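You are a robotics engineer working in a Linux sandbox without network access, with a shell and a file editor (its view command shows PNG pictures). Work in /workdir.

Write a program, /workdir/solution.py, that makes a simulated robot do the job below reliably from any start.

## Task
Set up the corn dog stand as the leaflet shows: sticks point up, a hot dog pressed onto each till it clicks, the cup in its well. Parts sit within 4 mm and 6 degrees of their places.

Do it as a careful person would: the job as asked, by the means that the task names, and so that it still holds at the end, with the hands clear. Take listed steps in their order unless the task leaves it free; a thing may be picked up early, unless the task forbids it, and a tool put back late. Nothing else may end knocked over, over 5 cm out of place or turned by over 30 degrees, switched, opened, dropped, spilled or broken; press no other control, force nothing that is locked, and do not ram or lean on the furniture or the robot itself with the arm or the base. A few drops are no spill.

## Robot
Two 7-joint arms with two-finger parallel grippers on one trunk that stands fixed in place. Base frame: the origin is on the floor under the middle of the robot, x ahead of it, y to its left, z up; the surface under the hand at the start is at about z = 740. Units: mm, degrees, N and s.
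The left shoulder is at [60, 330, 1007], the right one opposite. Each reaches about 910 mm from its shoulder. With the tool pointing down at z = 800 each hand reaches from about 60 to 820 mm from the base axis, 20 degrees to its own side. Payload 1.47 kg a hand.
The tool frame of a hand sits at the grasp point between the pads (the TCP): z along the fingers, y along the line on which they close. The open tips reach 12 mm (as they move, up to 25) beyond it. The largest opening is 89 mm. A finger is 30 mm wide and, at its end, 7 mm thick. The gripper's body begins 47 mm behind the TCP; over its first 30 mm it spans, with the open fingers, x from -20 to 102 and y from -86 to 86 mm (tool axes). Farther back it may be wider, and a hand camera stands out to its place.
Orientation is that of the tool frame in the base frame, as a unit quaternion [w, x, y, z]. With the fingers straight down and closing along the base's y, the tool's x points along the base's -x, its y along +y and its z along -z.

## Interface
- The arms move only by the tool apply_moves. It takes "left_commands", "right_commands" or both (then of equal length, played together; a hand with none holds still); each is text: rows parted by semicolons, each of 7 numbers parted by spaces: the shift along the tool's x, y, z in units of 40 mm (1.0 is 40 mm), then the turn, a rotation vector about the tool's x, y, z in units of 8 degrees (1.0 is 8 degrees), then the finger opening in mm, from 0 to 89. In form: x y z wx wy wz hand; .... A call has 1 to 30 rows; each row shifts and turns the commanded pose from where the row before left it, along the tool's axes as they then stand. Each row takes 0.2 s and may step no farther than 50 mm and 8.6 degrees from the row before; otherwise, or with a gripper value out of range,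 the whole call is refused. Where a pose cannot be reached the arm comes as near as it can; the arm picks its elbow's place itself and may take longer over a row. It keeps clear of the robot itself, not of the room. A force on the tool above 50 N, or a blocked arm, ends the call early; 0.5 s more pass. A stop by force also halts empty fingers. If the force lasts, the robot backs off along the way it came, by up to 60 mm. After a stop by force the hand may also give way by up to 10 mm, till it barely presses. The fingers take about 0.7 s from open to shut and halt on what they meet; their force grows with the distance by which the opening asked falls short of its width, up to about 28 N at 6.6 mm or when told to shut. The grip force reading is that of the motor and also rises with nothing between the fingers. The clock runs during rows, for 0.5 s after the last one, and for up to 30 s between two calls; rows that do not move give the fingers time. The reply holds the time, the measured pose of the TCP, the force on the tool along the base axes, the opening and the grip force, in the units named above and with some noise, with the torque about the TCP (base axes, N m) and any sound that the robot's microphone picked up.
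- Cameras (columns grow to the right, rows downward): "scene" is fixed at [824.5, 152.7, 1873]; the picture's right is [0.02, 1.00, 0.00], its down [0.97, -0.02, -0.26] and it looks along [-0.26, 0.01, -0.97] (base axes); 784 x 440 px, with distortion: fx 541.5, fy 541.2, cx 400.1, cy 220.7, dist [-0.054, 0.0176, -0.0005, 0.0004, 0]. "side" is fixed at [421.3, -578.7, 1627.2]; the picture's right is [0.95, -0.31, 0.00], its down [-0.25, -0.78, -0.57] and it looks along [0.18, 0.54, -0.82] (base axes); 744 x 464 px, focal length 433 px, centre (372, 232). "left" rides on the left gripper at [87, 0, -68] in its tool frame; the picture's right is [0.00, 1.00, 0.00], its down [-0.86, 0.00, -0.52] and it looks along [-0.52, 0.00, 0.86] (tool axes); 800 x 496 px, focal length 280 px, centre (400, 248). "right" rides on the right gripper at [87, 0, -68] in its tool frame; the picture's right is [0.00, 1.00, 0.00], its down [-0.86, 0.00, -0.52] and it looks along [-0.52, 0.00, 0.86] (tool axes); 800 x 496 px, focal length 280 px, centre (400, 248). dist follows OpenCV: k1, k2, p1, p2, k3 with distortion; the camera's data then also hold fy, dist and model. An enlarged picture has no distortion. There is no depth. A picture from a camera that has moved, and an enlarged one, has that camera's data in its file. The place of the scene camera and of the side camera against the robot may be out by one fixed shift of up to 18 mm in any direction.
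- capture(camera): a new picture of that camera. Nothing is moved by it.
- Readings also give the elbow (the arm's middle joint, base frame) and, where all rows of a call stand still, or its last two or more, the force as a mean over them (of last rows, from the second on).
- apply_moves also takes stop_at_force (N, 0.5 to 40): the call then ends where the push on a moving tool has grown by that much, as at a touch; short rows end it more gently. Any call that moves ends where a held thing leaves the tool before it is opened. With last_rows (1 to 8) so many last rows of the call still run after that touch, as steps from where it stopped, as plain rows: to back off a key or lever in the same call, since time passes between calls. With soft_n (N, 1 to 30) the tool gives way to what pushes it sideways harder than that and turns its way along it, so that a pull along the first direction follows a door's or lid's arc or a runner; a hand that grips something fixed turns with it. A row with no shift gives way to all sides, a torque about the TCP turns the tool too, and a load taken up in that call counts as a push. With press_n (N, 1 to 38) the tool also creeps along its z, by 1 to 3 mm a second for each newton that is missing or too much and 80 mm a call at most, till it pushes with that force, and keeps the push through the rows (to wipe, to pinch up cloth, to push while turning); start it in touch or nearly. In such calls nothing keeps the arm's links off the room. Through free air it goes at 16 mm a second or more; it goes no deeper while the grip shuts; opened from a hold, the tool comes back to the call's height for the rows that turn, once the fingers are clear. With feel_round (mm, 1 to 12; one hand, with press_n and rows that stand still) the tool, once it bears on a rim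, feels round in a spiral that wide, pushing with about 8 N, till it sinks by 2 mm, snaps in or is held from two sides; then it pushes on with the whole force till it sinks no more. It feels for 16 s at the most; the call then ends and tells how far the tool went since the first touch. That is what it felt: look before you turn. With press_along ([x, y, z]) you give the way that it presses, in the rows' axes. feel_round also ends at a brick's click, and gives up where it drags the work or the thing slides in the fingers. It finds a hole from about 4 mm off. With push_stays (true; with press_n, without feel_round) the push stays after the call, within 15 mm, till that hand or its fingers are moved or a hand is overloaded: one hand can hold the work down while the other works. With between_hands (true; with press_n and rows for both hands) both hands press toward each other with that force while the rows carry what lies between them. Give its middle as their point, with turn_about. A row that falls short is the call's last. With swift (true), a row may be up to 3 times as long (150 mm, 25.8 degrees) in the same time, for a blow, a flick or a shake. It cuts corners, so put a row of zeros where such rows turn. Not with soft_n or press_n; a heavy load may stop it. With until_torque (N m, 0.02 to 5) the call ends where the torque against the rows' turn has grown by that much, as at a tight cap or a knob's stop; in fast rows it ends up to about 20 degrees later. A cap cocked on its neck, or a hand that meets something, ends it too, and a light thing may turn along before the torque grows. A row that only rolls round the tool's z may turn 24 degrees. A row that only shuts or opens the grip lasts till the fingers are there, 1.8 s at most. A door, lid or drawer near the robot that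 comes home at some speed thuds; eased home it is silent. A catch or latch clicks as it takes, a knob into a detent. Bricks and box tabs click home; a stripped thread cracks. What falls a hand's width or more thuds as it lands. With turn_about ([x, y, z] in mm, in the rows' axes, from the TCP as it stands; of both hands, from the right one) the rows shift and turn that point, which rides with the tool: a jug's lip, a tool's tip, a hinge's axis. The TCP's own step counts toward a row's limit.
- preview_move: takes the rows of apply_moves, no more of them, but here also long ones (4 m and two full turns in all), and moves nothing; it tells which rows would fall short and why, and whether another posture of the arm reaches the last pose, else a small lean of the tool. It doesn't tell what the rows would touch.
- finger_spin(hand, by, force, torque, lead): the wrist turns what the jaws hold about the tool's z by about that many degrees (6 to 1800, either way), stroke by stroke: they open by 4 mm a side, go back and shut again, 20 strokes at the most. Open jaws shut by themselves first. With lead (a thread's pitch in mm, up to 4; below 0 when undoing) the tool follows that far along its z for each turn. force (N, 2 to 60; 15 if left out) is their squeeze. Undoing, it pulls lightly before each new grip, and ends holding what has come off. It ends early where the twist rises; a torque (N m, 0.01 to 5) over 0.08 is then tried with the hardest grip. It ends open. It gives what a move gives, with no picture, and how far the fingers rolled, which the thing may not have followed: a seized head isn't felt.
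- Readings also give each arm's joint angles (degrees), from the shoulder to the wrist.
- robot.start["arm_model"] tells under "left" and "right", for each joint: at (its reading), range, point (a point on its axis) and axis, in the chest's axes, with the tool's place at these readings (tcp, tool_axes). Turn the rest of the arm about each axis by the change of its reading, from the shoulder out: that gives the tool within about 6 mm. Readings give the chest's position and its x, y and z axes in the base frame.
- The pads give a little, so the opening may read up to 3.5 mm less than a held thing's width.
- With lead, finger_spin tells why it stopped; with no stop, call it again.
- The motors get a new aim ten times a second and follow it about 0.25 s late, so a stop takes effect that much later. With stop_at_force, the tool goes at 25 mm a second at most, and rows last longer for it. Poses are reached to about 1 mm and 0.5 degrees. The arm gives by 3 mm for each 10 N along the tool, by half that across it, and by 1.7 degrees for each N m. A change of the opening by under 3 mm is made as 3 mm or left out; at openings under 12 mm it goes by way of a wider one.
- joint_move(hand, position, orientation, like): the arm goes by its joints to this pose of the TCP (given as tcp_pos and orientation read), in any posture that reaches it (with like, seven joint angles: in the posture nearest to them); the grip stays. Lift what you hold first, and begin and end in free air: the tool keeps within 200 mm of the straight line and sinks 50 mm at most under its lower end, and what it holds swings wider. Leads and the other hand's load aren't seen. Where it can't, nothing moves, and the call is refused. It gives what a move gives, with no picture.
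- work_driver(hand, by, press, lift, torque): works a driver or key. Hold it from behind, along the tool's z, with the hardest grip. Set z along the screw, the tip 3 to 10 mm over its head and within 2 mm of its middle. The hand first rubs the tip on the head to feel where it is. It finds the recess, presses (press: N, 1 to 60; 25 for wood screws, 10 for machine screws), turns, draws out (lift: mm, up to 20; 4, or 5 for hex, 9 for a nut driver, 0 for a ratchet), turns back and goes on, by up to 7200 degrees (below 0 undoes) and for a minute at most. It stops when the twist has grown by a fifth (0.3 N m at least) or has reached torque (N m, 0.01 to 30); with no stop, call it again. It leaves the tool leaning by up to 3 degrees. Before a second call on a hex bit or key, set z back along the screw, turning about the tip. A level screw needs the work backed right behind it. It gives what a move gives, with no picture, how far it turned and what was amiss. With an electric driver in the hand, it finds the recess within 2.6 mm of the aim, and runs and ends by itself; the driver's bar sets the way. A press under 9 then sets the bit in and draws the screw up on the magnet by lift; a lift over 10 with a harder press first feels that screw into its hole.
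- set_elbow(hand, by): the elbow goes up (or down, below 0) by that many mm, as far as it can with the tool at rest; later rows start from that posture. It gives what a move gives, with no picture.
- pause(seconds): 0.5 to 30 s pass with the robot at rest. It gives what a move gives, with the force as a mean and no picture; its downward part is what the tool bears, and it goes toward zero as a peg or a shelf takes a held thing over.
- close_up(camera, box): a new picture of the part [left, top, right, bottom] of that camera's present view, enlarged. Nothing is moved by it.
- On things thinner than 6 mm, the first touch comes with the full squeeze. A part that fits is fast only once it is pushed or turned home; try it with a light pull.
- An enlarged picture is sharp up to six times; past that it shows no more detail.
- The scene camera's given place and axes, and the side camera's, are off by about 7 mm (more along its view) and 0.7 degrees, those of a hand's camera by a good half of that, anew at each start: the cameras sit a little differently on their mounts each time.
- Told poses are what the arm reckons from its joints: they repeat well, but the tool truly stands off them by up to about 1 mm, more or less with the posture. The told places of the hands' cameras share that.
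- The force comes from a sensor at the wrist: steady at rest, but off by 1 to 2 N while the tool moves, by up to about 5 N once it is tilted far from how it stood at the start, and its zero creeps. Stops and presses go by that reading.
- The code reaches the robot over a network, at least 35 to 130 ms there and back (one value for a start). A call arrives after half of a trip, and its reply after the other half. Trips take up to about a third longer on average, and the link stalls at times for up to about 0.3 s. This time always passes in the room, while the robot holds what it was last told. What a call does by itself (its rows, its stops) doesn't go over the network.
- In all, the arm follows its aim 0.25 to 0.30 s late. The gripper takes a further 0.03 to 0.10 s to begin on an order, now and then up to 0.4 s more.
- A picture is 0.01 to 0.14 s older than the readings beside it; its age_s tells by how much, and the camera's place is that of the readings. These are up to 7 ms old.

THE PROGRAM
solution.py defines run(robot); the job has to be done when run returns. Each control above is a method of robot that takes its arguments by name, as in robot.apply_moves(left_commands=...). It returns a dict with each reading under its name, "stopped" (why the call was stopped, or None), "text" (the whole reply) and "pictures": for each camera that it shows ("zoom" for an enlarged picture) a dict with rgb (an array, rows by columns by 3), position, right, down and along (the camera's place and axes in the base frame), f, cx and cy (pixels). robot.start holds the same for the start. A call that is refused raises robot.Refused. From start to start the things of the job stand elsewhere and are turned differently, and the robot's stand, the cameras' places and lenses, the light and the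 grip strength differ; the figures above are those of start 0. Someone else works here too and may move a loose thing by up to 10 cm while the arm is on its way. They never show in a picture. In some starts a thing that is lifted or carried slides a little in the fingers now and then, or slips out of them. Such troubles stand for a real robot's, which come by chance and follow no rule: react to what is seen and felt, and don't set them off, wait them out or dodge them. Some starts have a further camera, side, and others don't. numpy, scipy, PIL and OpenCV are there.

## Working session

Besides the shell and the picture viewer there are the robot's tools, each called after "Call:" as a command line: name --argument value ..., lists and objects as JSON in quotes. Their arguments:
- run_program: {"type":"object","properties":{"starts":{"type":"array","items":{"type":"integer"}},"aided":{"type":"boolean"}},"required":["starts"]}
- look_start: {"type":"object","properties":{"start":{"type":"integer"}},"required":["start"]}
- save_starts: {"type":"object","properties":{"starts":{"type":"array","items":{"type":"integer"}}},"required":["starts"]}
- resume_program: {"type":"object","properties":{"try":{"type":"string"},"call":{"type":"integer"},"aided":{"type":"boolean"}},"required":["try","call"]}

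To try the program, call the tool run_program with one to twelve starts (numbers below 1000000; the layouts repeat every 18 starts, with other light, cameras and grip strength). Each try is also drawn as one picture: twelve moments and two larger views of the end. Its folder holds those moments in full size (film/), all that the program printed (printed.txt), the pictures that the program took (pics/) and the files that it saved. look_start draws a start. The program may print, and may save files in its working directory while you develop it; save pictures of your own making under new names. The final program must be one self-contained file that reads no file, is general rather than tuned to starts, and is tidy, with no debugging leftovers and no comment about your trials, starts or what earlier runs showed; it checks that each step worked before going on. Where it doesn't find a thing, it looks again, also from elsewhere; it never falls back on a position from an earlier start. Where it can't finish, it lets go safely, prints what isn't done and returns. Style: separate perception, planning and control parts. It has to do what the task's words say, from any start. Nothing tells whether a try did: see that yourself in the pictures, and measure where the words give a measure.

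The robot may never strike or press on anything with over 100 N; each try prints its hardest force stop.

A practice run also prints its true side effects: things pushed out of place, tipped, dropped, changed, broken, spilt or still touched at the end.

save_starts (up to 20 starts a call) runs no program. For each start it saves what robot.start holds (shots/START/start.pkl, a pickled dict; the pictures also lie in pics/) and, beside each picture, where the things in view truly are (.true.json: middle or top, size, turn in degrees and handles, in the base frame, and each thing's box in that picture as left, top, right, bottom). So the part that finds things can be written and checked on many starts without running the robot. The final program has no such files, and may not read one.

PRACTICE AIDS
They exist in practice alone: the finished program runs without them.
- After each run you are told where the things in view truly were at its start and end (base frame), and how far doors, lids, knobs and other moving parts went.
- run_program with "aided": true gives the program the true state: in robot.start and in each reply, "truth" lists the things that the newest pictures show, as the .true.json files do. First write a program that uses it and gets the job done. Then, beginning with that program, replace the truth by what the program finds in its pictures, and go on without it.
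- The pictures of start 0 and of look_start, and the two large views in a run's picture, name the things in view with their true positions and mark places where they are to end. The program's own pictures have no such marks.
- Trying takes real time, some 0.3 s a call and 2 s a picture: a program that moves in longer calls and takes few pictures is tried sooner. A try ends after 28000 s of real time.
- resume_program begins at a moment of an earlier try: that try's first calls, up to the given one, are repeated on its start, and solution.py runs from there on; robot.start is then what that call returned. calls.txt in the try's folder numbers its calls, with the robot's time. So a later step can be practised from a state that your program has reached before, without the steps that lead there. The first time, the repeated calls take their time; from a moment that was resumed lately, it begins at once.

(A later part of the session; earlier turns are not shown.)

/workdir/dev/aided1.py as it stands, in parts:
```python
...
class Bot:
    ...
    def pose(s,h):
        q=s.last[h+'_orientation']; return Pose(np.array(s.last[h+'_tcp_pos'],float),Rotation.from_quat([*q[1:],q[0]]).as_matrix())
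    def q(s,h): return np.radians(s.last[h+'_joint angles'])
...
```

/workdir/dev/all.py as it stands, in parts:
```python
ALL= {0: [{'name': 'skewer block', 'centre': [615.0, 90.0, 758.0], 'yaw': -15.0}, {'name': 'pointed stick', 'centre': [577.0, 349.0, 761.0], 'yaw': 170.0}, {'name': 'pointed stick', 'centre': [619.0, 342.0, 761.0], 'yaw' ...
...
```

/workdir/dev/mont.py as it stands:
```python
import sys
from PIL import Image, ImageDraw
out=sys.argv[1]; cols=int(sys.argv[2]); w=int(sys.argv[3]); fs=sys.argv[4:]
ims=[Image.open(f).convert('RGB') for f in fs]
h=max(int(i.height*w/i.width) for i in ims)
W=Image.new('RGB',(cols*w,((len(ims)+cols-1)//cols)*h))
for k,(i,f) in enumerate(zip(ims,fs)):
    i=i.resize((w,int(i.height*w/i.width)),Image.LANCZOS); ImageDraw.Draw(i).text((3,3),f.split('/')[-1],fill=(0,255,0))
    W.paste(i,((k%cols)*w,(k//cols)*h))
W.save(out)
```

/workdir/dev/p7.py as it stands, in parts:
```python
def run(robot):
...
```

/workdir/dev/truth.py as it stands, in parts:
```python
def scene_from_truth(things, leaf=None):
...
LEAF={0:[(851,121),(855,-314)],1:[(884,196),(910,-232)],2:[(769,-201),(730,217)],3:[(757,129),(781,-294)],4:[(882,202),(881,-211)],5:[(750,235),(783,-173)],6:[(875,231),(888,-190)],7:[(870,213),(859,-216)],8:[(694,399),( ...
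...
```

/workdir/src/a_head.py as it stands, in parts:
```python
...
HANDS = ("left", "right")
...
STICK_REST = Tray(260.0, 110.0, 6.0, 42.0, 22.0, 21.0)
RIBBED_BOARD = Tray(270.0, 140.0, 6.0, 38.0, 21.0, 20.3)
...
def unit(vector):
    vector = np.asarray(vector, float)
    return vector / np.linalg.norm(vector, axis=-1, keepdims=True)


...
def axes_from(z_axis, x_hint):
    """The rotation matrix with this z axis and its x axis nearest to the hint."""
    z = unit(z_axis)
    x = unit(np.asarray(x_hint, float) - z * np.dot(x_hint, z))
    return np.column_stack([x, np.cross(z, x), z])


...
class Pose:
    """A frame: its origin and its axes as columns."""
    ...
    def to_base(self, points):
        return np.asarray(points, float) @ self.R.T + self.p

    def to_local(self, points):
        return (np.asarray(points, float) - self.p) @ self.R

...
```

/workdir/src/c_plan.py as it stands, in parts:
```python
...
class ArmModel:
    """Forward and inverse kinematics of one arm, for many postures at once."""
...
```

```bash
cd /workdir/runs; ls 008_start5/*.png | sed 's/.*\///' | tr '\n' ' '; python ../dev/mont.py /tmp/m1.png 3 660 008_start5/*cup.png $(ls 008_start5/*hover.png | tail -1) $(ls 008_start5/*gripped.png | tail -1) $(ls 008_start5/*above.png | tail -1) $(ls 008_start5/*away.png | tail -1) 008_start1/*cup.png $(ls 008_start1/*hover.png | tail -1) $(ls 008_start1/*gripped.png | tail -1) $(ls 008_start1/*above.png | tail -1) $(ls 008_start1/*away.png | tail -1);  python ../dev/mont.py /tmp/m2.png 3 660 $(ls 008_start5/*calib.png | head -6) 008_start5/*check.png $(ls 008_start6/*calib.png | head -4)
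```

```text
001_scene.png 002_side.png 003_calib.png 004_calib.png 005_calib.png 006_calib.png 007_hover.png 008_gripped.png 009_above.png 010_abovez.png 011_away.png 012_hover.png 013_gripped.png 014_above.png 015_abovez.png 016_away.png 017_hover.png 018_gripped.png 019_above.png 020_away.png 021_hover.png 022_gripped.png 023_above.png 024_away.png 025_hover.png 026_gripped.png 027_above.png 028_away.png 029_hover.png 030_gripped.png 031_above.png 032_away.png 033_check.png 034_calib.png 035_calib.png 036_calib.png 037_hover.png 038_gripped.png 039_above.png 040_abovez.png 041_away.png 042_hover.png 043_gripped.png 044_above.png 045_abovez.png 046_away.png 047_hover.png 048_gripped.png 049_above.png 050_away.png 051_hover.png 052_gripped.png 053_above.png 054_away.png 055_hover.png 056_gripped.png 057_above.png 058_away.png 059_hover.png 060_gripped.png 061_above.png 062_away.png 063_check.png 064_cup.png 065_cup.png 066_hover.png 067_gripped.png 068_above.png 069_abovez.png 070_away.png 071_check.png 072_end.png film.png 
```

View /tmp/m1.png

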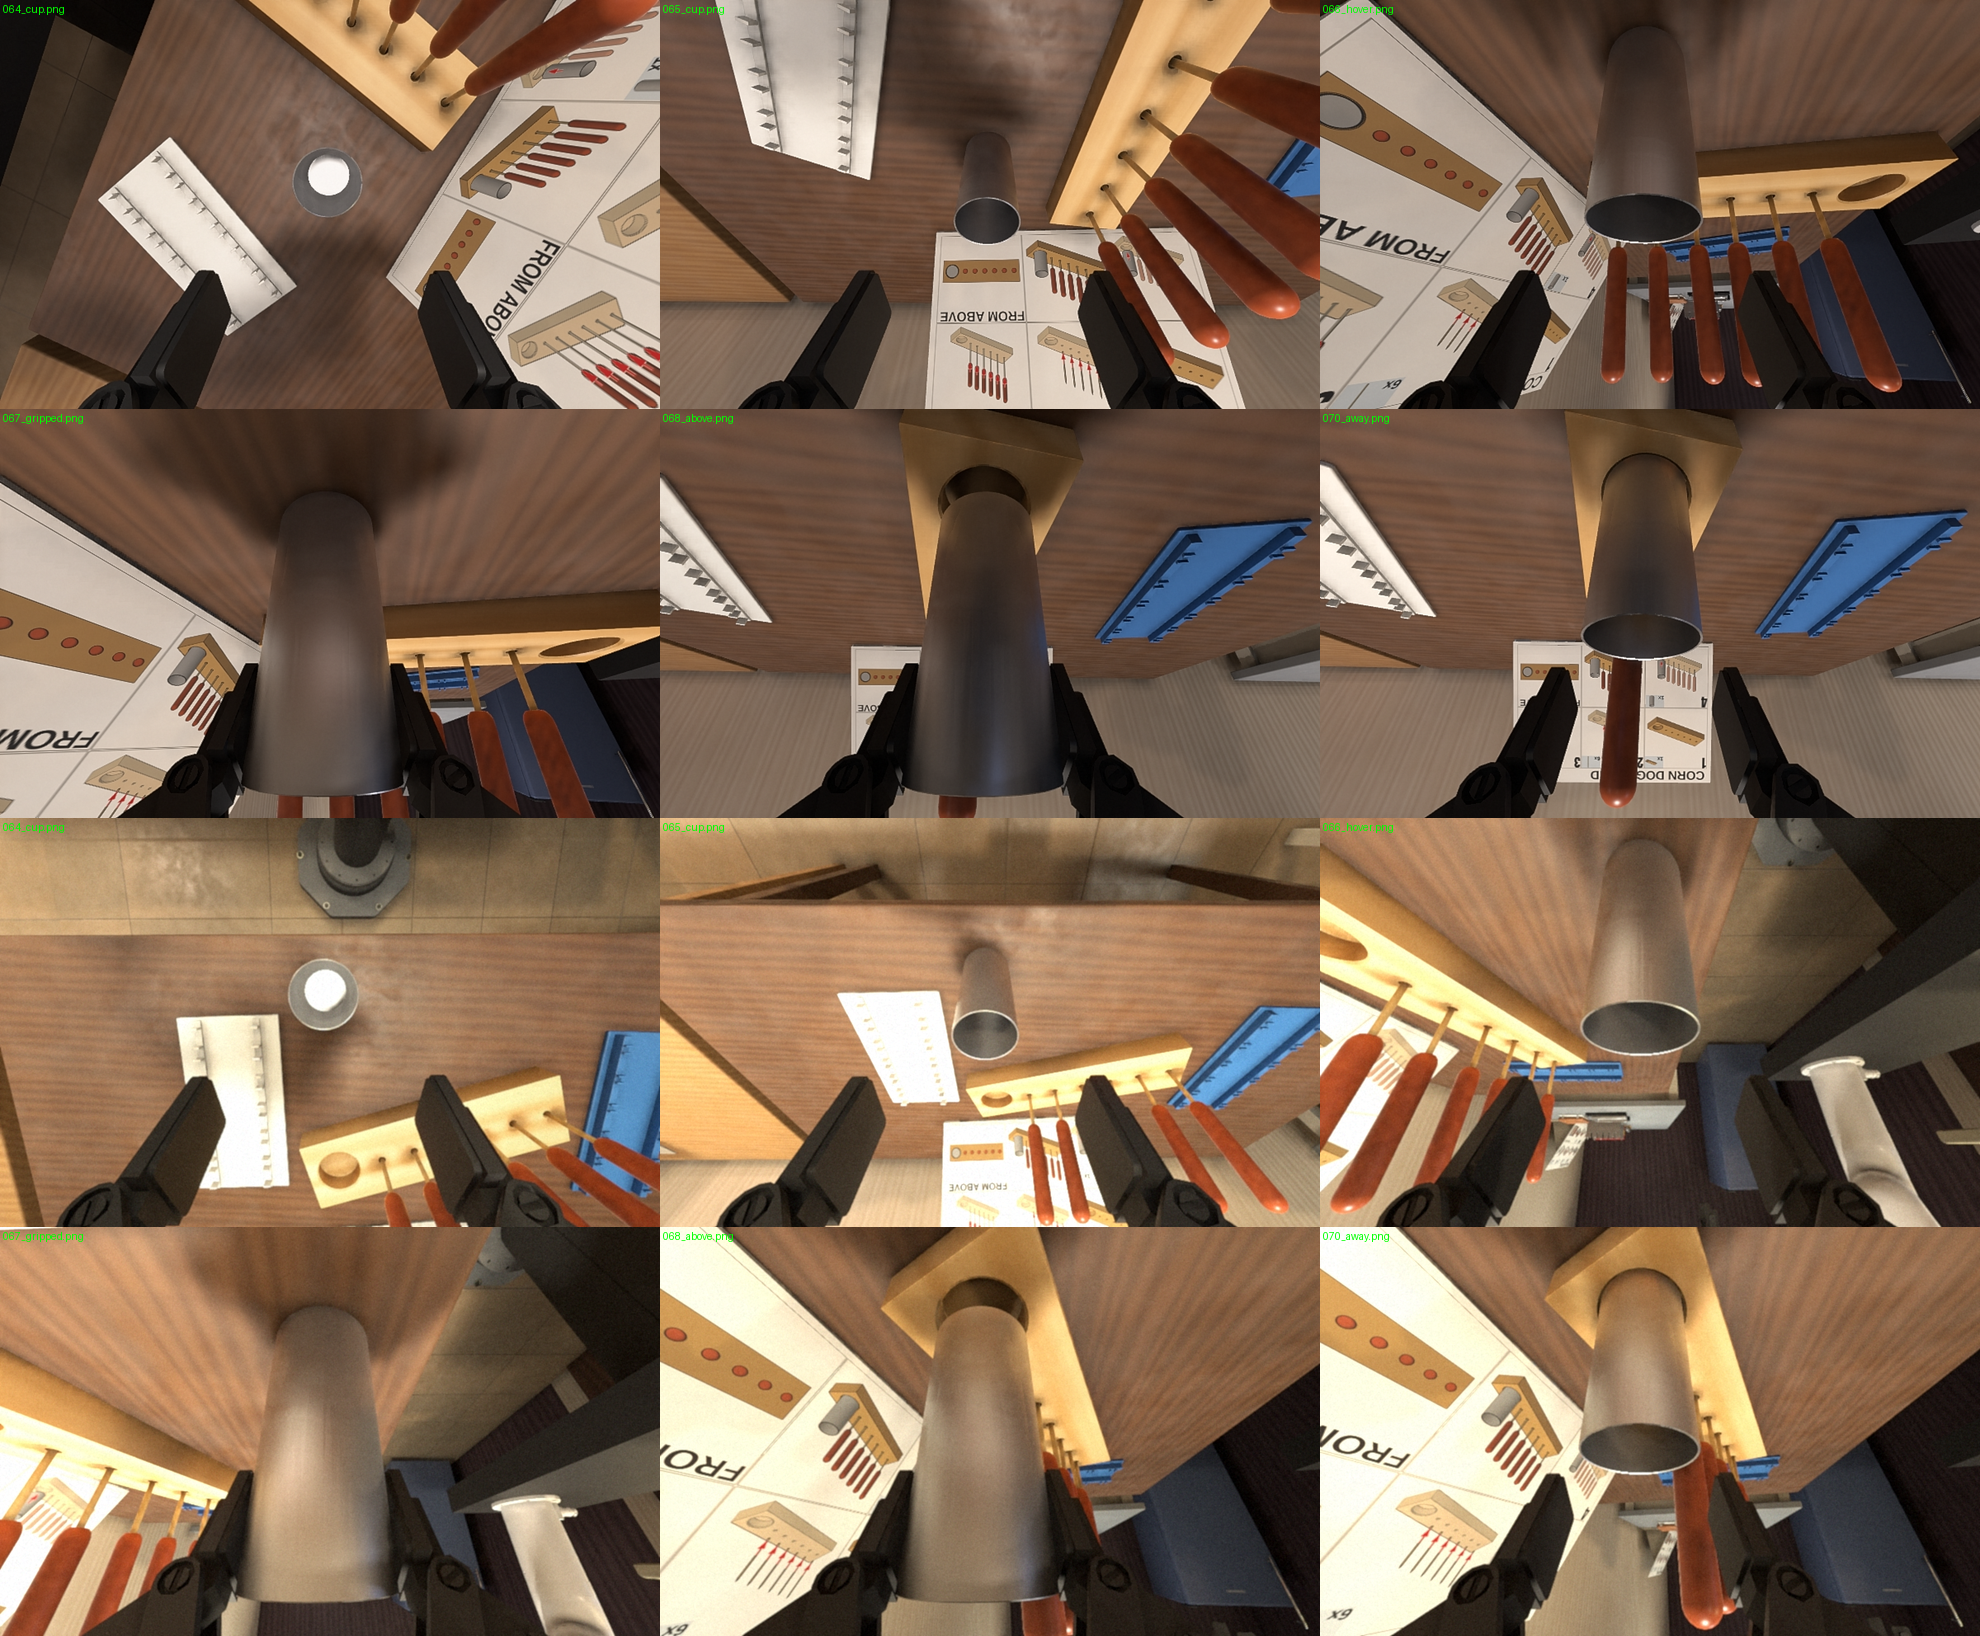

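View /tmp/m2.png

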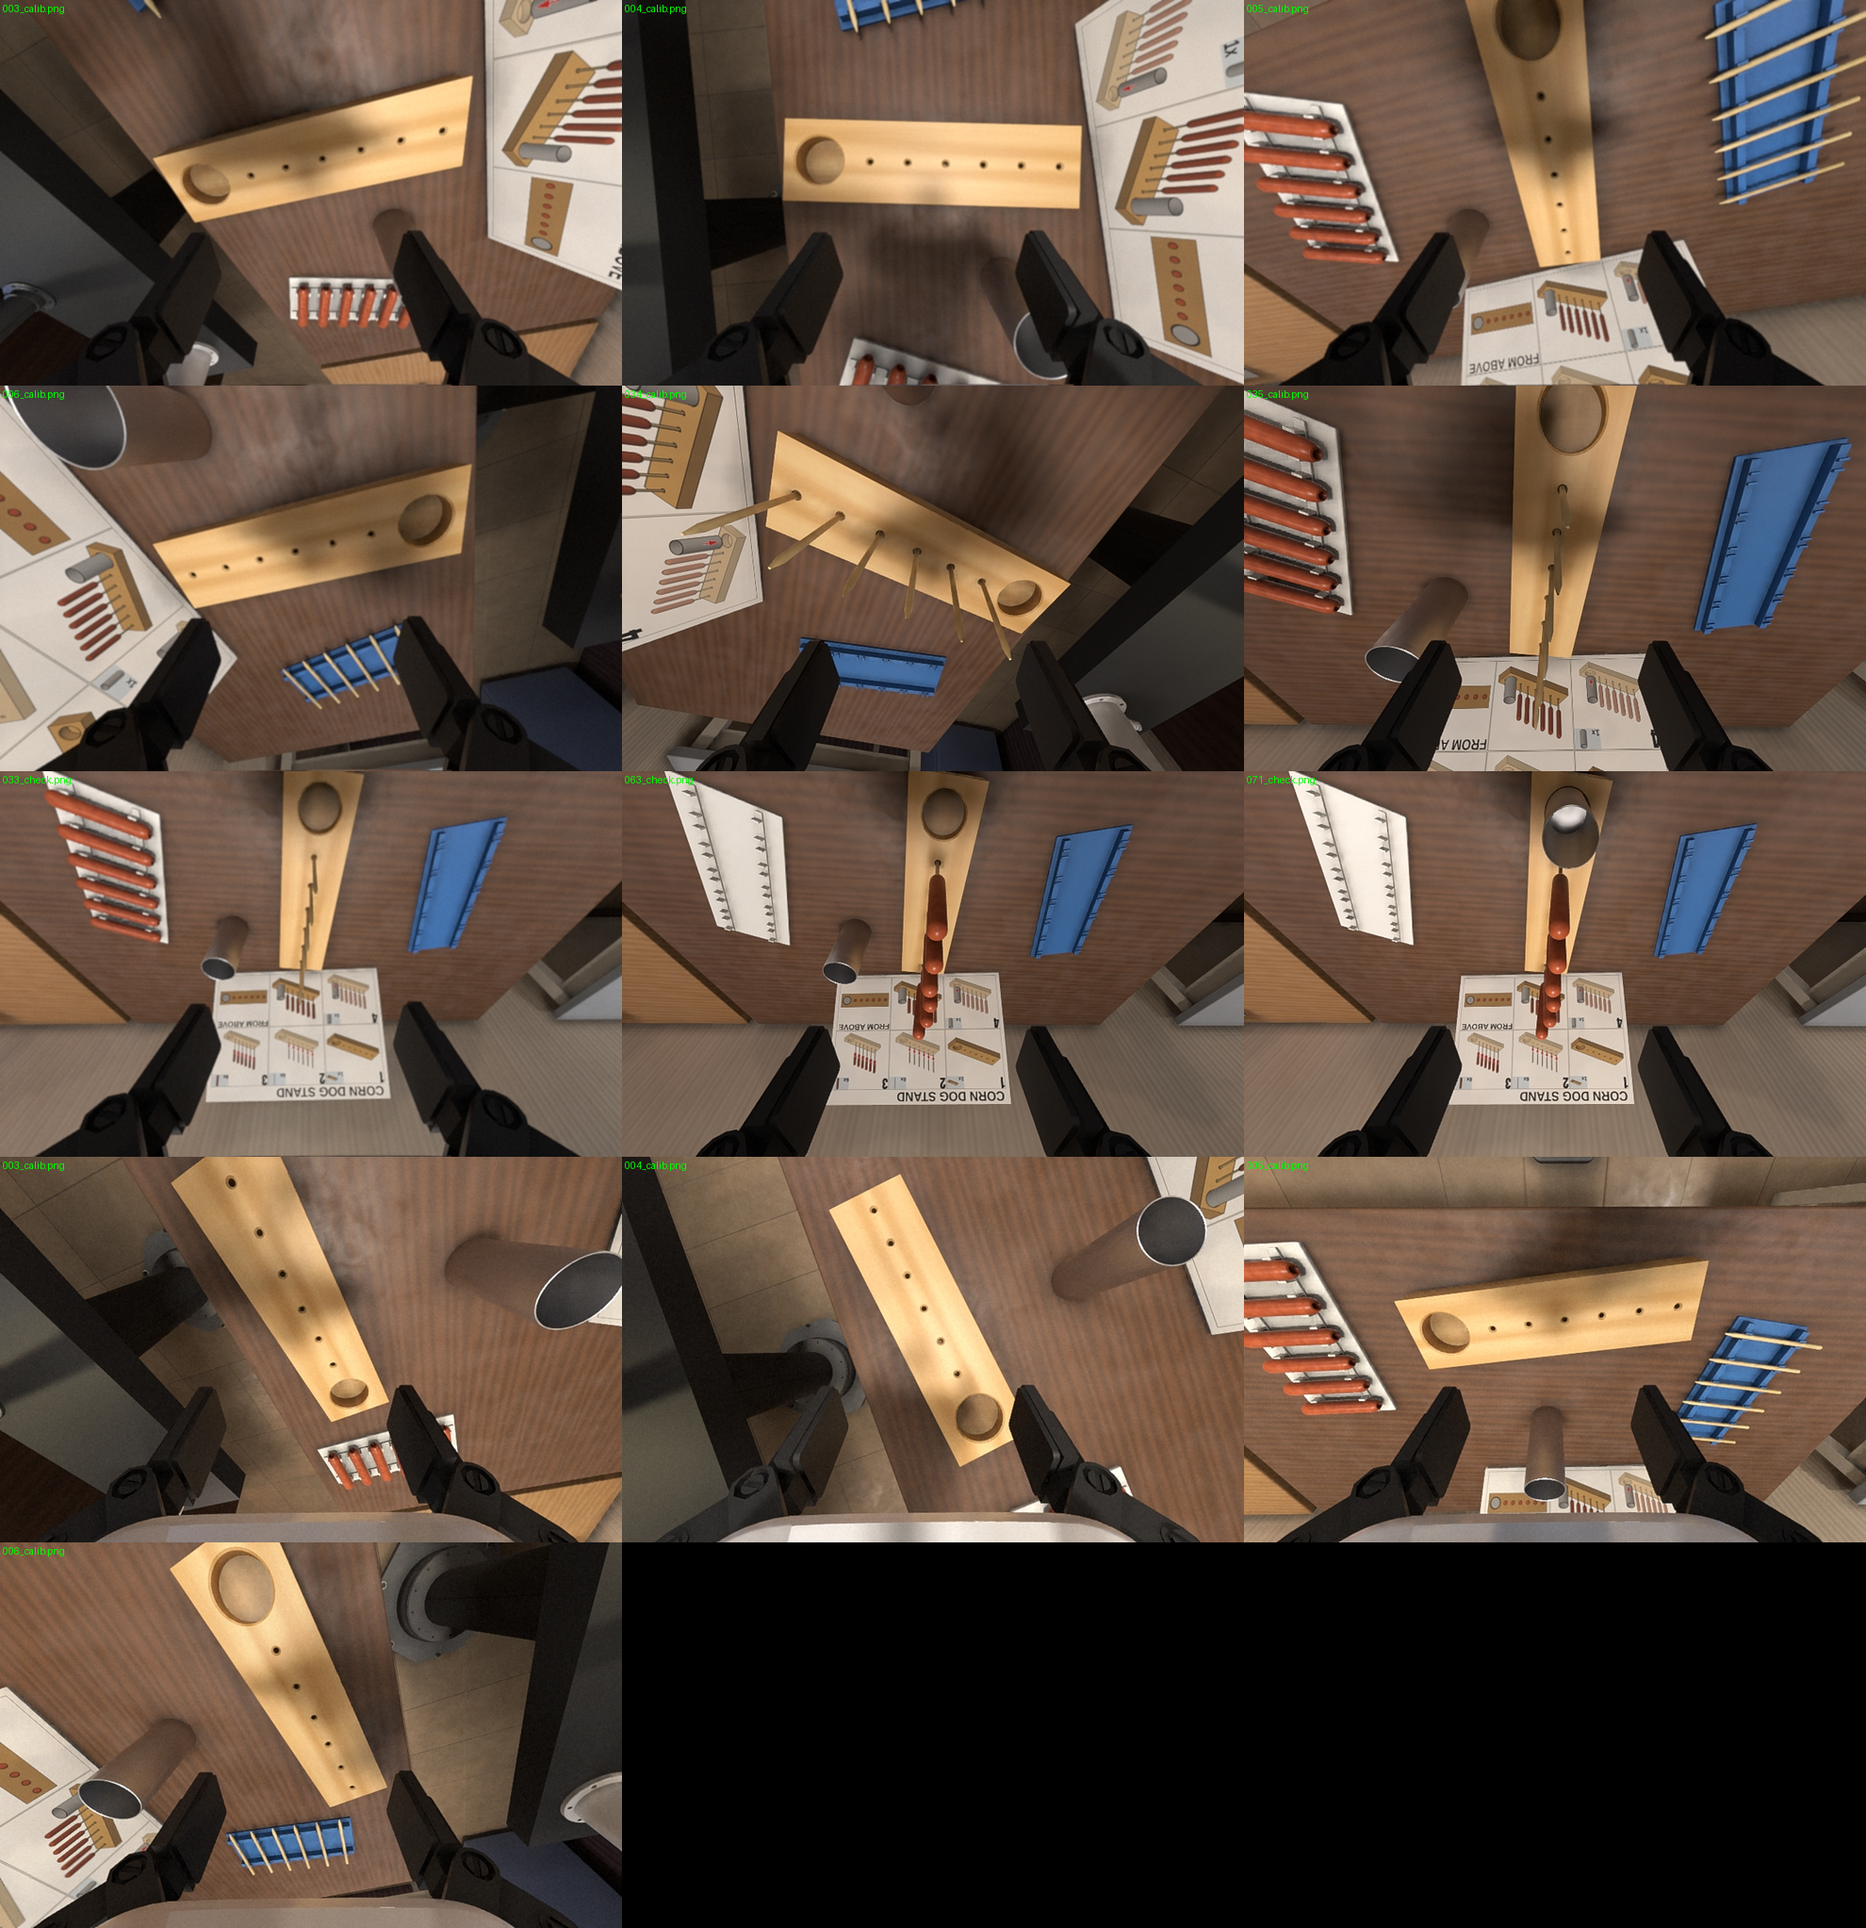

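```bash
cd /workdir; cat > src/b_see.py <<'E'

# ======================================================================================
# Perception: pictures, outlines fitted to their edges, and the search for things
# ======================================================================================

class View:
    """A picture with the pinhole camera that took it; `pose` has the axes right, down, along."""

    def __init__(self, picture, correction=None):
        self.focal = np.array([picture["f"], picture.get("fy", picture["f"])], float)
        self.centre = np.array([picture["cx"], picture["cy"]], float) - 0.5
        rgb = np.ascontiguousarray(picture["rgb"])
        if np.any(picture.get("dist", 0)):
            lens = np.diag([*self.focal, 1.0])
            lens[:2, 2] = self.centre
            rgb = cv2.undistort(rgb, lens, np.array(picture["dist"], float))
        self.rgb = rgb.astype(np.float32)
        axes = np.column_stack([picture["right"], picture["down"], picture["along"]])
        self.told = Pose(np.array(picture["position"], float), Rotation.from_matrix(axes).as_matrix())
        self.pose = self.told @ correction if correction else self.told
        self.open = np.zeros(rgb.shape[:2], np.float32)     # 1 where nothing of the robot is in the way
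        self.open[3:-3, 3:-3] = 1.0

    def project(self, points, pose=None):
        local = (pose or self.pose).to_local(points)
        return self.centre + self.focal * local[..., :2] / np.maximum(local[..., 2:], 1e-3)

    def ray(self, pixels):
        flat = (np.asarray(pixels, float) - self.centre) / self.focal
        return unit(np.concatenate([flat, np.ones_like(flat[..., :1])], -1) @ self.pose.R.T)

    def pixel_size(self, point):
        return float(self.pose.to_local(point)[2] / self.focal[0])

    def sees(self, points):
        return sample(self.open, self.project(points)) > 0.99

    def hide(self, centres, radii):
        """Mark what lies behind these balls as not to be seen."""
        for centre, radius in zip(centres, radii):
            offset = centre - self.pose.p
            if offset @ self.pose.R[:, 2] > 1.1 * radius:
                across = axes_from(offset, self.pose.R[:, 0])[:, :2]
                ring = centre + radius * circle(12) @ across.T
                cv2.fillConvexPoly(self.open, self.project(ring).clip(-1e4, 1e4).astype(np.int32), 0.0)


def sample(image, pixels):
    """Bilinear values of an image at pixels of any shape; 0 outside it."""
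    flat = np.asarray(pixels, np.float32).reshape(-1, 2).clip(-1e4, 1e4)
    count = len(flat)
    grid = np.resize(flat, (count // 4096 + 1, min(count + 1, 4096), 2))
    values = cv2.remap(image, grid, None, cv2.INTER_LINEAR)
    return values.reshape(-1, *image.shape[2:])[:count].reshape(np.shape(pixels)[:-1] + image.shape[2:])


def circle(count):
    angles = np.linspace(0.0, 2 * np.pi, count, endpoint=False)
    return np.column_stack([np.cos(angles), np.sin(angles)])
E
cat > dev/lib.py <<'E'
import pickle,glob,json,sys,time,os
os.chdir('/workdir')
for f in sorted(glob.glob('src/[a-d]*.py'))+['dev/truth.py','dev/all.py']: exec(compile(open(f).read(),f,'exec'))
np.set_printoptions(precision=2,suppress=True,linewidth=190)
def load(f):
    d=pickle.load(open(f[:-4]+'.pkl','rb')); d['pic']['rgb']=cv2.imread(f[:-4]+'.png')[...,::-1].copy(); return d
def tool(d,h):
    l=d['last']; q=l[h+'_orientation']; return Pose(np.array(l[h+'_tcp_pos'],float),Rotation.from_quat([*q[1:],q[0]]).as_matrix())
def hand_of(d):
    for h in HANDS:
        if np.linalg.norm(tool(d,h).p-d['pic']['position'])<130: return h
def lay_of(run): return int(run.split('start')[1].split('/')[0])%18
def tscene(lay): return scene_from_truth(ALL[lay],LEAF[lay])
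def shot(s): return pickle.load(open(f'shots/{s}/start.pkl','rb'))
_st=shot(0); CHEST=Pose(np.array(_st['chest position']),np.array(_st['chest axes']).T)
def models(): return {h:ArmModel(_st['arm_model'][h],CHEST) for h in HANDS}
E
cat > /tmp/c1.py <<'E'
exec(open('/workdir/dev/lib.py').read())
def feat(c):
    l=np.log(np.asarray(c,float)+8); return np.stack([l.mean(-1),l[...,0]-l[...,1],l[...,2]-(l[...,0]+l[...,1])/2],-1)
rows=[]
def do(pic,sc,name):
    v=View(pic); g=np.stack(np.meshgrid(np.arange(400,850,15),np.arange(-480,480,15),[740]),-1).reshape(-1,3)
    def med(P):
        P=np.asarray(P).reshape(-1,3); s=v.sees(P)
        return np.median(sample(v.rgb,v.project(P[s])),0) if s.sum()>5 else np.full(3,np.nan)
    t=med(g); gg=np.stack(np.meshgrid(np.linspace(-100,90,9),[-28,-20,20,28],[0]),-1).reshape(-1,3)
    b=med(sc.block.to_base(gg)); r=med(sc.trays[STICK_REST].to_base(gg+[0,0,6]))
    w=med(sc.leaflet.to_base(np.stack([(s*160,y,s*267) for s in np.linspace(.1,.9,7) for y in np.linspace(-190,190,11)])))
    P=v.project(sc.trays[RIBBED_BOARD].to_base(np.stack(np.meshgrid(np.linspace(-110,110,60),np.linspace(-40,40,9),[20]),-1).reshape(-1,3))); C=sample(v.rgb,P); f=feat(C)
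    hd=np.median(C[f[:,1]>=np.percentile(f[:,1],75)],0); wb=np.median(C[f[:,0]>=np.percentile(f[:,0],85)],0)
    P=v.project(sc.trays[STICK_REST].to_base(np.stack(np.meshgrid(np.linspace(-110,110,200),np.linspace(-30,30,9),[20]),-1).reshape(-1,3))); C=sample(v.rgb,P); f=feat(C)
    st=np.median(C[C[:,0]>=np.percentile(C[:,0],95)],0)
    print('%-12s'%name,t.astype(int),feat(t),*[n+str(feat(c)-feat(t)) for n,c in (('blk',b),('rest',r),('leaf',w),('dog',hd),('brd',wb),('stk',st))])
for s in range(18): do(shot(s)['pictures']['scene'],tscene(s),'scene%d'%s)
for s in range(2,7):
    for f in sorted(glob.glob(f'runs/008_start{s}/00*calib.png'))[1:3]: do(load(f)['pic'],tscene(s),f[9:19])
E
OMP_NUM_THREADS=1 python /tmp/c1.py 2>&1 | grep -v Warn
```

```text
scene0       [123  95  76] [ 4.65  0.25 -0.32] blk[ 0.64 -0.05 -0.1 ] rest[ 0.16 -0.42  0.6 ] leaf[ 0.65 -0.16  0.17] dog[-0.13  0.48 -0.52] brd[ 0.57 -0.15  0.18] stk[ 0.57 -0.15  0.1 ]
scene1       [114  86  68] [ 4.57  0.26 -0.34] blk[ 0.64 -0.12 -0.07] rest[ 0.13 -0.49  0.66] leaf[ 0.71 -0.21  0.22] dog[-0.03  0.41 -0.45] brd[ 0.57 -0.19  0.22] stk[ 0.53 -0.18  0.12]
scene2       [105  81  62] [ 4.49  0.24 -0.36] blk[ 0.65 -0.02 -0.16] rest[ 0.08 -0.51  0.64] leaf[ 0.66 -0.15  0.18] dog[-0.22  0.49 -0.55] brd[ 0.55 -0.15  0.17] stk[ 0.59 -0.14  0.09]
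scene3       [108  79  60] [ 4.48  0.29 -0.39] blk[ 0.68 -0.06 -0.1 ] rest[ 0.85 -0.23  0.29] leaf[ 0.74 -0.19  0.22] dog[-0.38  0.39 -0.38] brd[ 0.14 -0.12  0.18] stk[ 1.03 -0.27  0.33]
scene4       [121  92  76] [ 4.63  0.26 -0.3 ] blk[ 0.61 -0.03 -0.15] rest[ 0.17 -0.43  0.67] leaf[ 0.7  -0.19  0.21] dog[ 0.03  0.41 -0.4 ] brd[ 0.63 -0.18  0.21] stk[ 0.57 -0.16  0.12]
scene5       [108  86  74] [ 4.57  0.2  -0.24] blk[ 0.66 -0.01 -0.15] rest[ 0.14 -0.42  0.64] leaf[ 0.7  -0.16  0.16] dog[-0.14  0.43 -0.4 ] brd[ 0.53 -0.14  0.17] stk[ 0.58 -0.15  0.09]
scene6       [117  85  68] [ 4.57  0.29 -0.34] blk[ 0.61 -0.02 -0.14] rest[ 0.12 -0.51  0.7 ] leaf[ 0.62 -0.19  0.19] dog[-0.01  0.42 -0.42] brd[ 0.6  -0.18  0.19] stk[ 0.57 -0.23  0.25]
scene7       [117  91  80] [ 4.63  0.23 -0.24] blk[ 0.57 -0.01 -0.21] rest[-0.05 -0.57  0.74] leaf[ 0.62 -0.17  0.13] dog[-0.11  0.44 -0.5 ] brd[ 0.88 -0.2   0.19] stk[ 0.5  -0.16  0.09]
scene8       [115  88  73] [ 4.6   0.24 -0.29] blk[ 0.96 -0.25  0.29] rest[-0.27 -0.45  0.56] leaf[ 0.68 -0.18  0.19] dog[ 0.    0.4  -0.44] brd[ 0.84 -0.21  0.23] stk[ 0.26 -0.2   0.21]
scene9       [135 102  79] [ 4.71  0.26 -0.36] blk[ 0.62 -0.08 -0.09] rest[ 0.06 -0.49  0.69] leaf[ 0.65 -0.18  0.18] dog[ 0.06  0.37 -0.36] brd[ 0.55 -0.15  0.19] stk[ 0.59 -0.27  0.33]
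scene10      [110  89  78] [ 4.6   0.2  -0.22] blk[ 0.61 -0.01 -0.17] rest[ 0.06 -0.46  0.65] leaf[ 0.68 -0.16  0.15] dog[-0.2   0.45 -0.48] brd[ 0.52 -0.15  0.15] stk[ 0.5  -0.15  0.1 ]
scene11      [144 106  88] [ 4.78  0.29 -0.32] blk[ 0.59 -0.13 -0.06] rest[ 0.16 -0.55  0.72] leaf[ 0.67 -0.2   0.2 ] dog[-0.06  0.38 -0.38] brd[ 0.56 -0.18  0.2 ] stk[ 0.57 -0.23  0.22]
scene12      [124  97  77] [ 4.66  0.23 -0.32] blk[ 0.58 -0.03 -0.15] rest[ 0.04 -0.54  0.66] leaf[ 0.65 -0.16  0.16] dog[-0.17  0.45 -0.48] brd[ 0.54 -0.17  0.18] stk[ 0.53 -0.15  0.1 ]
scene13      [111  89  78] [ 4.61  0.2  -0.23] blk[ 0.62 -0.   -0.16] rest[ 0.05 -0.48  0.61] leaf[ 0.64 -0.15  0.15] dog[-0.25  0.46 -0.47] brd[ 0.57 -0.15  0.16] stk[ 0.57 -0.15  0.11]
scene14      [123  94  76] [ 4.65  0.25 -0.31] blk[ 0.61 -0.04 -0.15] rest[ 0.16 -0.44  0.66] leaf[ 0.69 -0.2   0.21] dog[ 0.03  0.4  -0.4 ] brd[ 0.64 -0.17  0.2 ] stk[ 0.63 -0.16  0.11]
scene15      [101  81  68] [ 4.51  0.2  -0.25] blk[ 0.58  0.01 -0.17] rest[ 0.15 -0.46  0.66] leaf[ 0.57 -0.17  0.16] dog[-0.14  0.47 -0.47] brd[ 0.51 -0.17  0.18] stk[ 0.64 -0.15  0.11]
scene16      [137 110  92] [ 4.79  0.21 -0.27] blk[ 0.59 -0.07 -0.1 ] rest[ 0.15 -0.5   0.64] leaf[ 0.61 -0.17  0.18] dog[-0.15  0.48 -0.52] brd[ 0.57 -0.13  0.16] stk[ 0.54 -0.18  0.15]
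scene17      [127  97  83] [ 4.69  0.26 -0.27] blk[ 0.65 -0.07 -0.09] rest[ 0.05 -0.54  0.65] leaf[ 0.69 -0.19  0.18] dog[-0.05  0.43 -0.46] brd[ 0.62 -0.2   0.2 ] stk[ 0.56 -0.17  0.13]
start2/004   [108  75  51] [ 4.42  0.33 -0.51] blk[ 0.43 -0.04 -0.13] rest[ 0.19 -0.68  0.94] leaf[ 0.22 -0.15  0.24] dog[ 0.05  0.43 -0.45] brd[ 0.83 -0.22  0.29] stk[ 0.76 -0.15  0.03]
start2/005   [111  78  54] [ 4.46  0.32 -0.49] blk[ 0.28 -0.   -0.19] rest[ 0.19 -0.63  0.86] leaf[ 0.45 -0.11  0.07] dog[-2.38 -0.32  0.49] brd[-2.38 -0.32  0.49] stk[ 0.75 -0.15  0.08]
start3/004   [137  99  74] [ 4.69  0.3  -0.41] blk[ 0.67 -0.17  0.02] rest[nan nan nan] leaf[ 0.73 -0.24  0.27] dog[-0.11  0.33 -0.34] brd[ 0.55 -0.11  0.2 ] stk[-2.61 -0.3   0.41]
start3/005   [137  99  72] [ 4.68  0.3  -0.44] blk[ 0.63 -0.12 -0.06] rest[ 0.15 -0.71  0.96] leaf[ 0.53 -0.17  0.25] dog[ 0.06  0.41 -0.42] brd[ 0.78 -0.24  0.31] stk[ 0.73 -0.23  0.08]
start4/004   [97 73 58] [ 4.42  0.26 -0.33] blk[ 0.73 -0.03 -0.14] rest[nan nan nan] leaf[ 0.68 -0.2   0.23] dog[ 0.2   0.08 -0.11] brd[ 0.71 -0.19  0.23] stk[ 0.41 -0.46  0.68]
start4/005   [106  78  62] [ 4.49  0.28 -0.35] blk[ 0.47 -0.02 -0.2 ] rest[ 0.14 -0.65  0.87] leaf[ 0.66 -0.2   0.22] dog[ 0.02  0.45 -0.48] brd[ 0.71 -0.21  0.25] stk[ 0.71 -0.13  0.01]
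start5/004   [110  85  70] [ 4.56  0.24 -0.29] blk[ 0.72 -0.03 -0.14] rest[nan nan nan] leaf[ 0.75 -0.19  0.21] dog[-2.48 -0.24  0.29] brd[-2.48 -0.24  0.29] stk[-2.48 -0.24  0.29]
start5/005   [111  84  67] [ 4.55  0.25 -0.33] blk[ 0.41 -0.02 -0.17] rest[ 0.18 -0.65  0.88] leaf[ 0.78 -0.2   0.25] dog[-0.07  0.44 -0.39] brd[ 0.67 -0.2   0.26] stk[ 0.7  -0.12 -0.01]
start6/004   [130  96  75] [ 4.67  0.28 -0.37] blk[ 0.68 -0.11 -0.04] rest[nan nan nan] leaf[nan nan nan] dog[-2.59 -0.28  0.37] brd[ 0.54 -0.21  0.26] stk[-2.59 -0.28  0.37]
start6/005   [125  92  71] [ 4.62  0.28 -0.38] blk[ 0.67 -0.08 -0.08] rest[-0.01 -0.67  0.93] leaf[ 0.35 -0.12  0.24] dog[ 0.04  0.4  -0.38] brd[ 0.7  -0.22  0.27] stk[ 0.76 -0.17  0.07]
```

```bash
cd /workdir; python - <<'E'
import re
for s in range(1,7):
    L=open(f'runs/008_start{s}/printed.txt').read().split('\n')
    for i,l in enumerate(L):
        if 'truth pointed stick' in l and 'NEW above' in L[i-1]:
            m=re.findall(r'\[([^\]]*)\]',l); c=eval(m[0]); e=[float(x) for x in m[2].split()]
            j=next(k for k in range(i,len(L)) if 'stopped' in L[k] or 'grip' in L[k])
            print(s,c,[round(a-b,1) for a,b in zip(c,e)],L[j][:100])
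E
```

```text
1 (742.0, -32.0, 863.0) [-0.9, 2.1, -2.6]     29.0 move     l [739.2 -21.1 846.1] F [-0.2, 0.8, 0.1] T [-0.1, -0.01, 0.02] w 5.5 27.0 | stoppe
1 (730.0, 10.0, 866.0) [0.4, -0.3, -0.6]     49.6 move     l [725.6  25.  844.8] F [-0.9, 0.4, 0.3] T [-0.07, -0.03, 0.08] w 5.5 27.2 | stopp
1 (715.0, 55.0, 867.0) [-0.6, 1.1, 0.6]     70.2 move     l [712.4  68.9 843.3] F [-0.8, 0.0, 0.9] T [-0.12, -0.01, 0.06] w 5.5 27.4 | stopp
1 (702.0, 98.0, 866.0) [-0.2, 0.3, -0.5]     90.6 move     l [698.2 114.1 845.3] F [-0.3, 0.7, 0.1] T [-0.12, -0.07, 0.05] w 5.9 26.6 | stopp
1 (689.0, 142.0, 867.0) [-0.1, -0.5, 0.9]    113.4 move     l [684.8 158.6 841.5] F [-0.8, 0.7, 0.2] T [-0.1, -0.02, 0.05] w 5.9 26.5 | stoppe
1 (676.0, 187.0, 867.0) [0.2, 1.0, 0.6]    138.0 move     l [673.9 205.4 842.2] F [-0.7, 0.7, 0.6] T [-0.15, -0.08, 0.11] w 5.9 27.2 | stopp
2 (606.0, -85.0, 865.0) [0.4, -0.2, -0.3]     45.9 move     l [598.2 -71.2 844.2] F [-0.1, 0.2, 0.3] T [0.01, -0.05, 0.03] w 5.6 24.0 | stoppe
2 (560.0, -86.0, 866.0) [0.0, -0.7, -0.1]     66.6 move     l [555.  -71.3 843.5] F [-0.3, 0.5, 0.9] T [-0.03, -0.01, 0.01] w 5.6 23.6 | stopp
2 (514.0, -86.0, 867.0) [0.2, -0.2, 1.0]     88.0 move     l [508.9 -72.3 843. ] F [-0.5, 0.2, 0.9] T [0.02, 0.0, 0.04] w 5.6 23.6 | stopped 
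2 (468.0, -87.0, 866.0) [0.1, 0.3, -0.1]    109.8 move     l [462.4 -72.9 843.5] F [-0.5, -0.7, 0.7] T [-0.1, -0.03, 0.04] w 5.6 23.9 | stopp
2 (422.0, -89.0, 867.0) [-0.3, -1.9, 1.4]    134.9 move     l [407.6 -82.1 843.3] F [-0.5, -0.6, 0.4] T [-0.09, -0.08, 0.0] w 5.6 24.1 | stopp
2 (376.0, -89.0, 867.0) [0.0, -0.7, 1.5]    164.7 move     l [361.6 -84.1 842.1] F [-0.5, 0.1, 0.5] T [0.0, -0.01, 0.02] w 5.6 24.3 | stopped
3 (430.0, -112.0, 867.0) [-0.3, -0.4, 1.2]     47.2 move     l [428.3 -96.6 870.8] F [0.8, -2.4, 1.8] T [0.43, 0.11, -0.05] w 5.6 26.7 | stoppe
3 (457.0, -79.0, 867.0) [2.9, -8.1, 0.7]     67.7 move     l [446.8 -49.  870.3] F [1.0, -2.0, 2.3] T [0.4, 0.12, 0.01] w 5.6 26.6 | stopped 
3 (477.0, -33.0, 866.0) [-0.1, -0.3, 0.2]     88.6 move     l [473.5 -17.9 844. ] F [0.2, -2.4, 2.2] T [0.37, 0.18, -0.01] w 5.6 27.4 | stoppe
3 (502.0, 7.0, 866.0) [0.4, 0.3, 0.1]    108.3 move     l [502.3  22.6 843.8] F [-0.2, -2.3, 2.1] T [0.26, 0.1, -0.05] w 5.6 26.7 | stoppe
3 (549.0, 85.0, 867.0) [0.3, -0.7, 0.7]    129.1 move     l [552.3 101.1 842.5] F [0.2, -1.6, 2.2] T [0.34, 0.03, -0.09] w 5.6 27.1 | stoppe
3 (526.0, 45.0, 866.0) [0.8, -1.0, -0.1]    149.2 move     l [513.9  56.6 841.2] F [1.4, -2.3, 3.2] T [0.37, 0.34, 0.09] w 5.6 26.7 | stopped
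4 (727.0, 108.0, 866.0) [0.1, 1.0, -0.1]     42.9 move     l [721.  121.6 843.9] F [-0.3, -1.2, 1.4] T [-0.02, 0.01, 0.03] w 5.6 26.6 | stopp
4 (682.0, 106.0, 866.0) [1.1, 0.3, 0.1]     63.7 move     l [674.8 119.9 844.1] F [-0.2, -0.9, 0.2] T [0.01, -0.01, 0.03] w 5.6 27.7 | stopp
4 (635.0, 105.0, 866.0) [-0.1, 0.9, 0.4]     85.4 move     l [629.6 118.  844. ] F [-0.5, -1.1, 1.0] T [-0.06, 0.03, 0.0] w 5.6 27.3 | stoppe
4 (589.0, 104.0, 865.0) [0.1, 1.1, -0.9]    107.5 move     l [585.1 118.6 846.2] F [-0.3, -0.1, 0.9] T [-0.04, 0.06, -0.03] w 6.0 27.1 | stop
4 (544.0, 101.0, 865.0) [0.8, 0.1, -1.3]    130.6 move     l [539.2 117.8 842.5] F [-0.7, -0.5, 0.5] T [-0.04, 0.0, 0.05] w 6.0 26.7 | stoppe
4 (497.0, 100.0, 866.0) [0.3, 0.7, -0.2]    156.1 move     l [493.4 117.6 842.4] F [-1.3, -1.0, 1.4] T [-0.02, 0.05, 0.02] w 6.0 26.9 | stopp
5 (700.0, 67.0, 866.0) [-0.9, 0.7, 0.1]     43.3 move     l [695.3  79.6 843.5] F [0.7, -0.2, 0.3] T [-0.11, 0.09, -0.11] w 5.5 27.3 | stopp
5 (655.0, 72.0, 866.0) [0.0, 0.1, -0.2]     63.5 move     l [649.4  85.7 843.9] F [0.3, 0.0, 0.3] T [-0.08, 0.1, -0.1] w 5.5 26.6 | stopped 
5 (609.0, 78.0, 867.0) [-0.8, 0.8, 0.8]     84.0 move     l [606.8  92.6 842.9] F [0.5, -0.6, 0.3] T [-0.12, 0.11, -0.13] w 5.5 26.9 | stopp
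5 (564.0, 83.0, 866.0) [-0.1, -0.4, 0.3]    104.1 move     l [560.7  97.6 843.6] F [0.5, 0.0, 0.5] T [-0.03, 0.09, -0.11] w 5.5 27.1 | stoppe
5 (518.0, 89.0, 866.0) [-0.4, 0.7, 0.0]    124.7 move     l [514.7 104.  843.6] F [1.1, -0.2, 0.0] T [-0.15, 0.06, -0.13] w 5.5 27.0 | stopp
5 (472.0, 94.0, 866.0) [-0.2, 0.3, 0.5]    145.6 move     l [469.4 109.2 843.1] F [0.9, 0.3, -0.4] T [-0.12, 0.14, -0.17] w 5.5 26.6 | stopp
6 (516.0, -123.0, 865.0) [-0.4, -1.3, -1.3]     45.6 move     l [ 514.8 -107.3  873.1] F [-0.2, 0.1, 0.0] T [0.0, -0.02, 0.04] w 5.7 27.0 | stop
6 (510.0, -77.0, 866.0) [-0.8, 0.1, -0.7]     66.1 move     l [516.6 -62.4 844. ] F [0.4, -0.2, 0.5] T [-0.08, -0.11, 0.08] w 5.7 27.4 | stopp
6 (505.0, -31.0, 866.0) [0.0, 0.7, -0.2]     86.3 move     l [513.7 -17.8 843.7] F [-0.5, 0.3, 0.5] T [-0.07, -0.08, 0.11] w 5.7 27.4 | stopp
6 (499.0, 14.0, 865.0) [-0.4, -0.4, -0.8]    105.9 move     l [508.2  27.2 844.5] F [-0.7, 0.1, 0.3] T [-0.05, -0.05, 0.1] w 5.7 26.7 | stoppe
6 (493.0, 60.0, 867.0) [-0.7, -0.4, 0.8]    125.2 move     l [504.9  71.7 844.4] F [-0.6, -0.1, 0.7] T [-0.02, -0.03, 0.07] w 6.1 27.0 | stop
6 (488.0, 107.0, 867.0) [-0.2, 0.6, 0.8]    146.6 move     l [489.4 122.1 841.3] F [0.2, 0.3, 0.8] T [-0.01, -0.07, 0.08] w 6.1 26.8 | stoppe
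```

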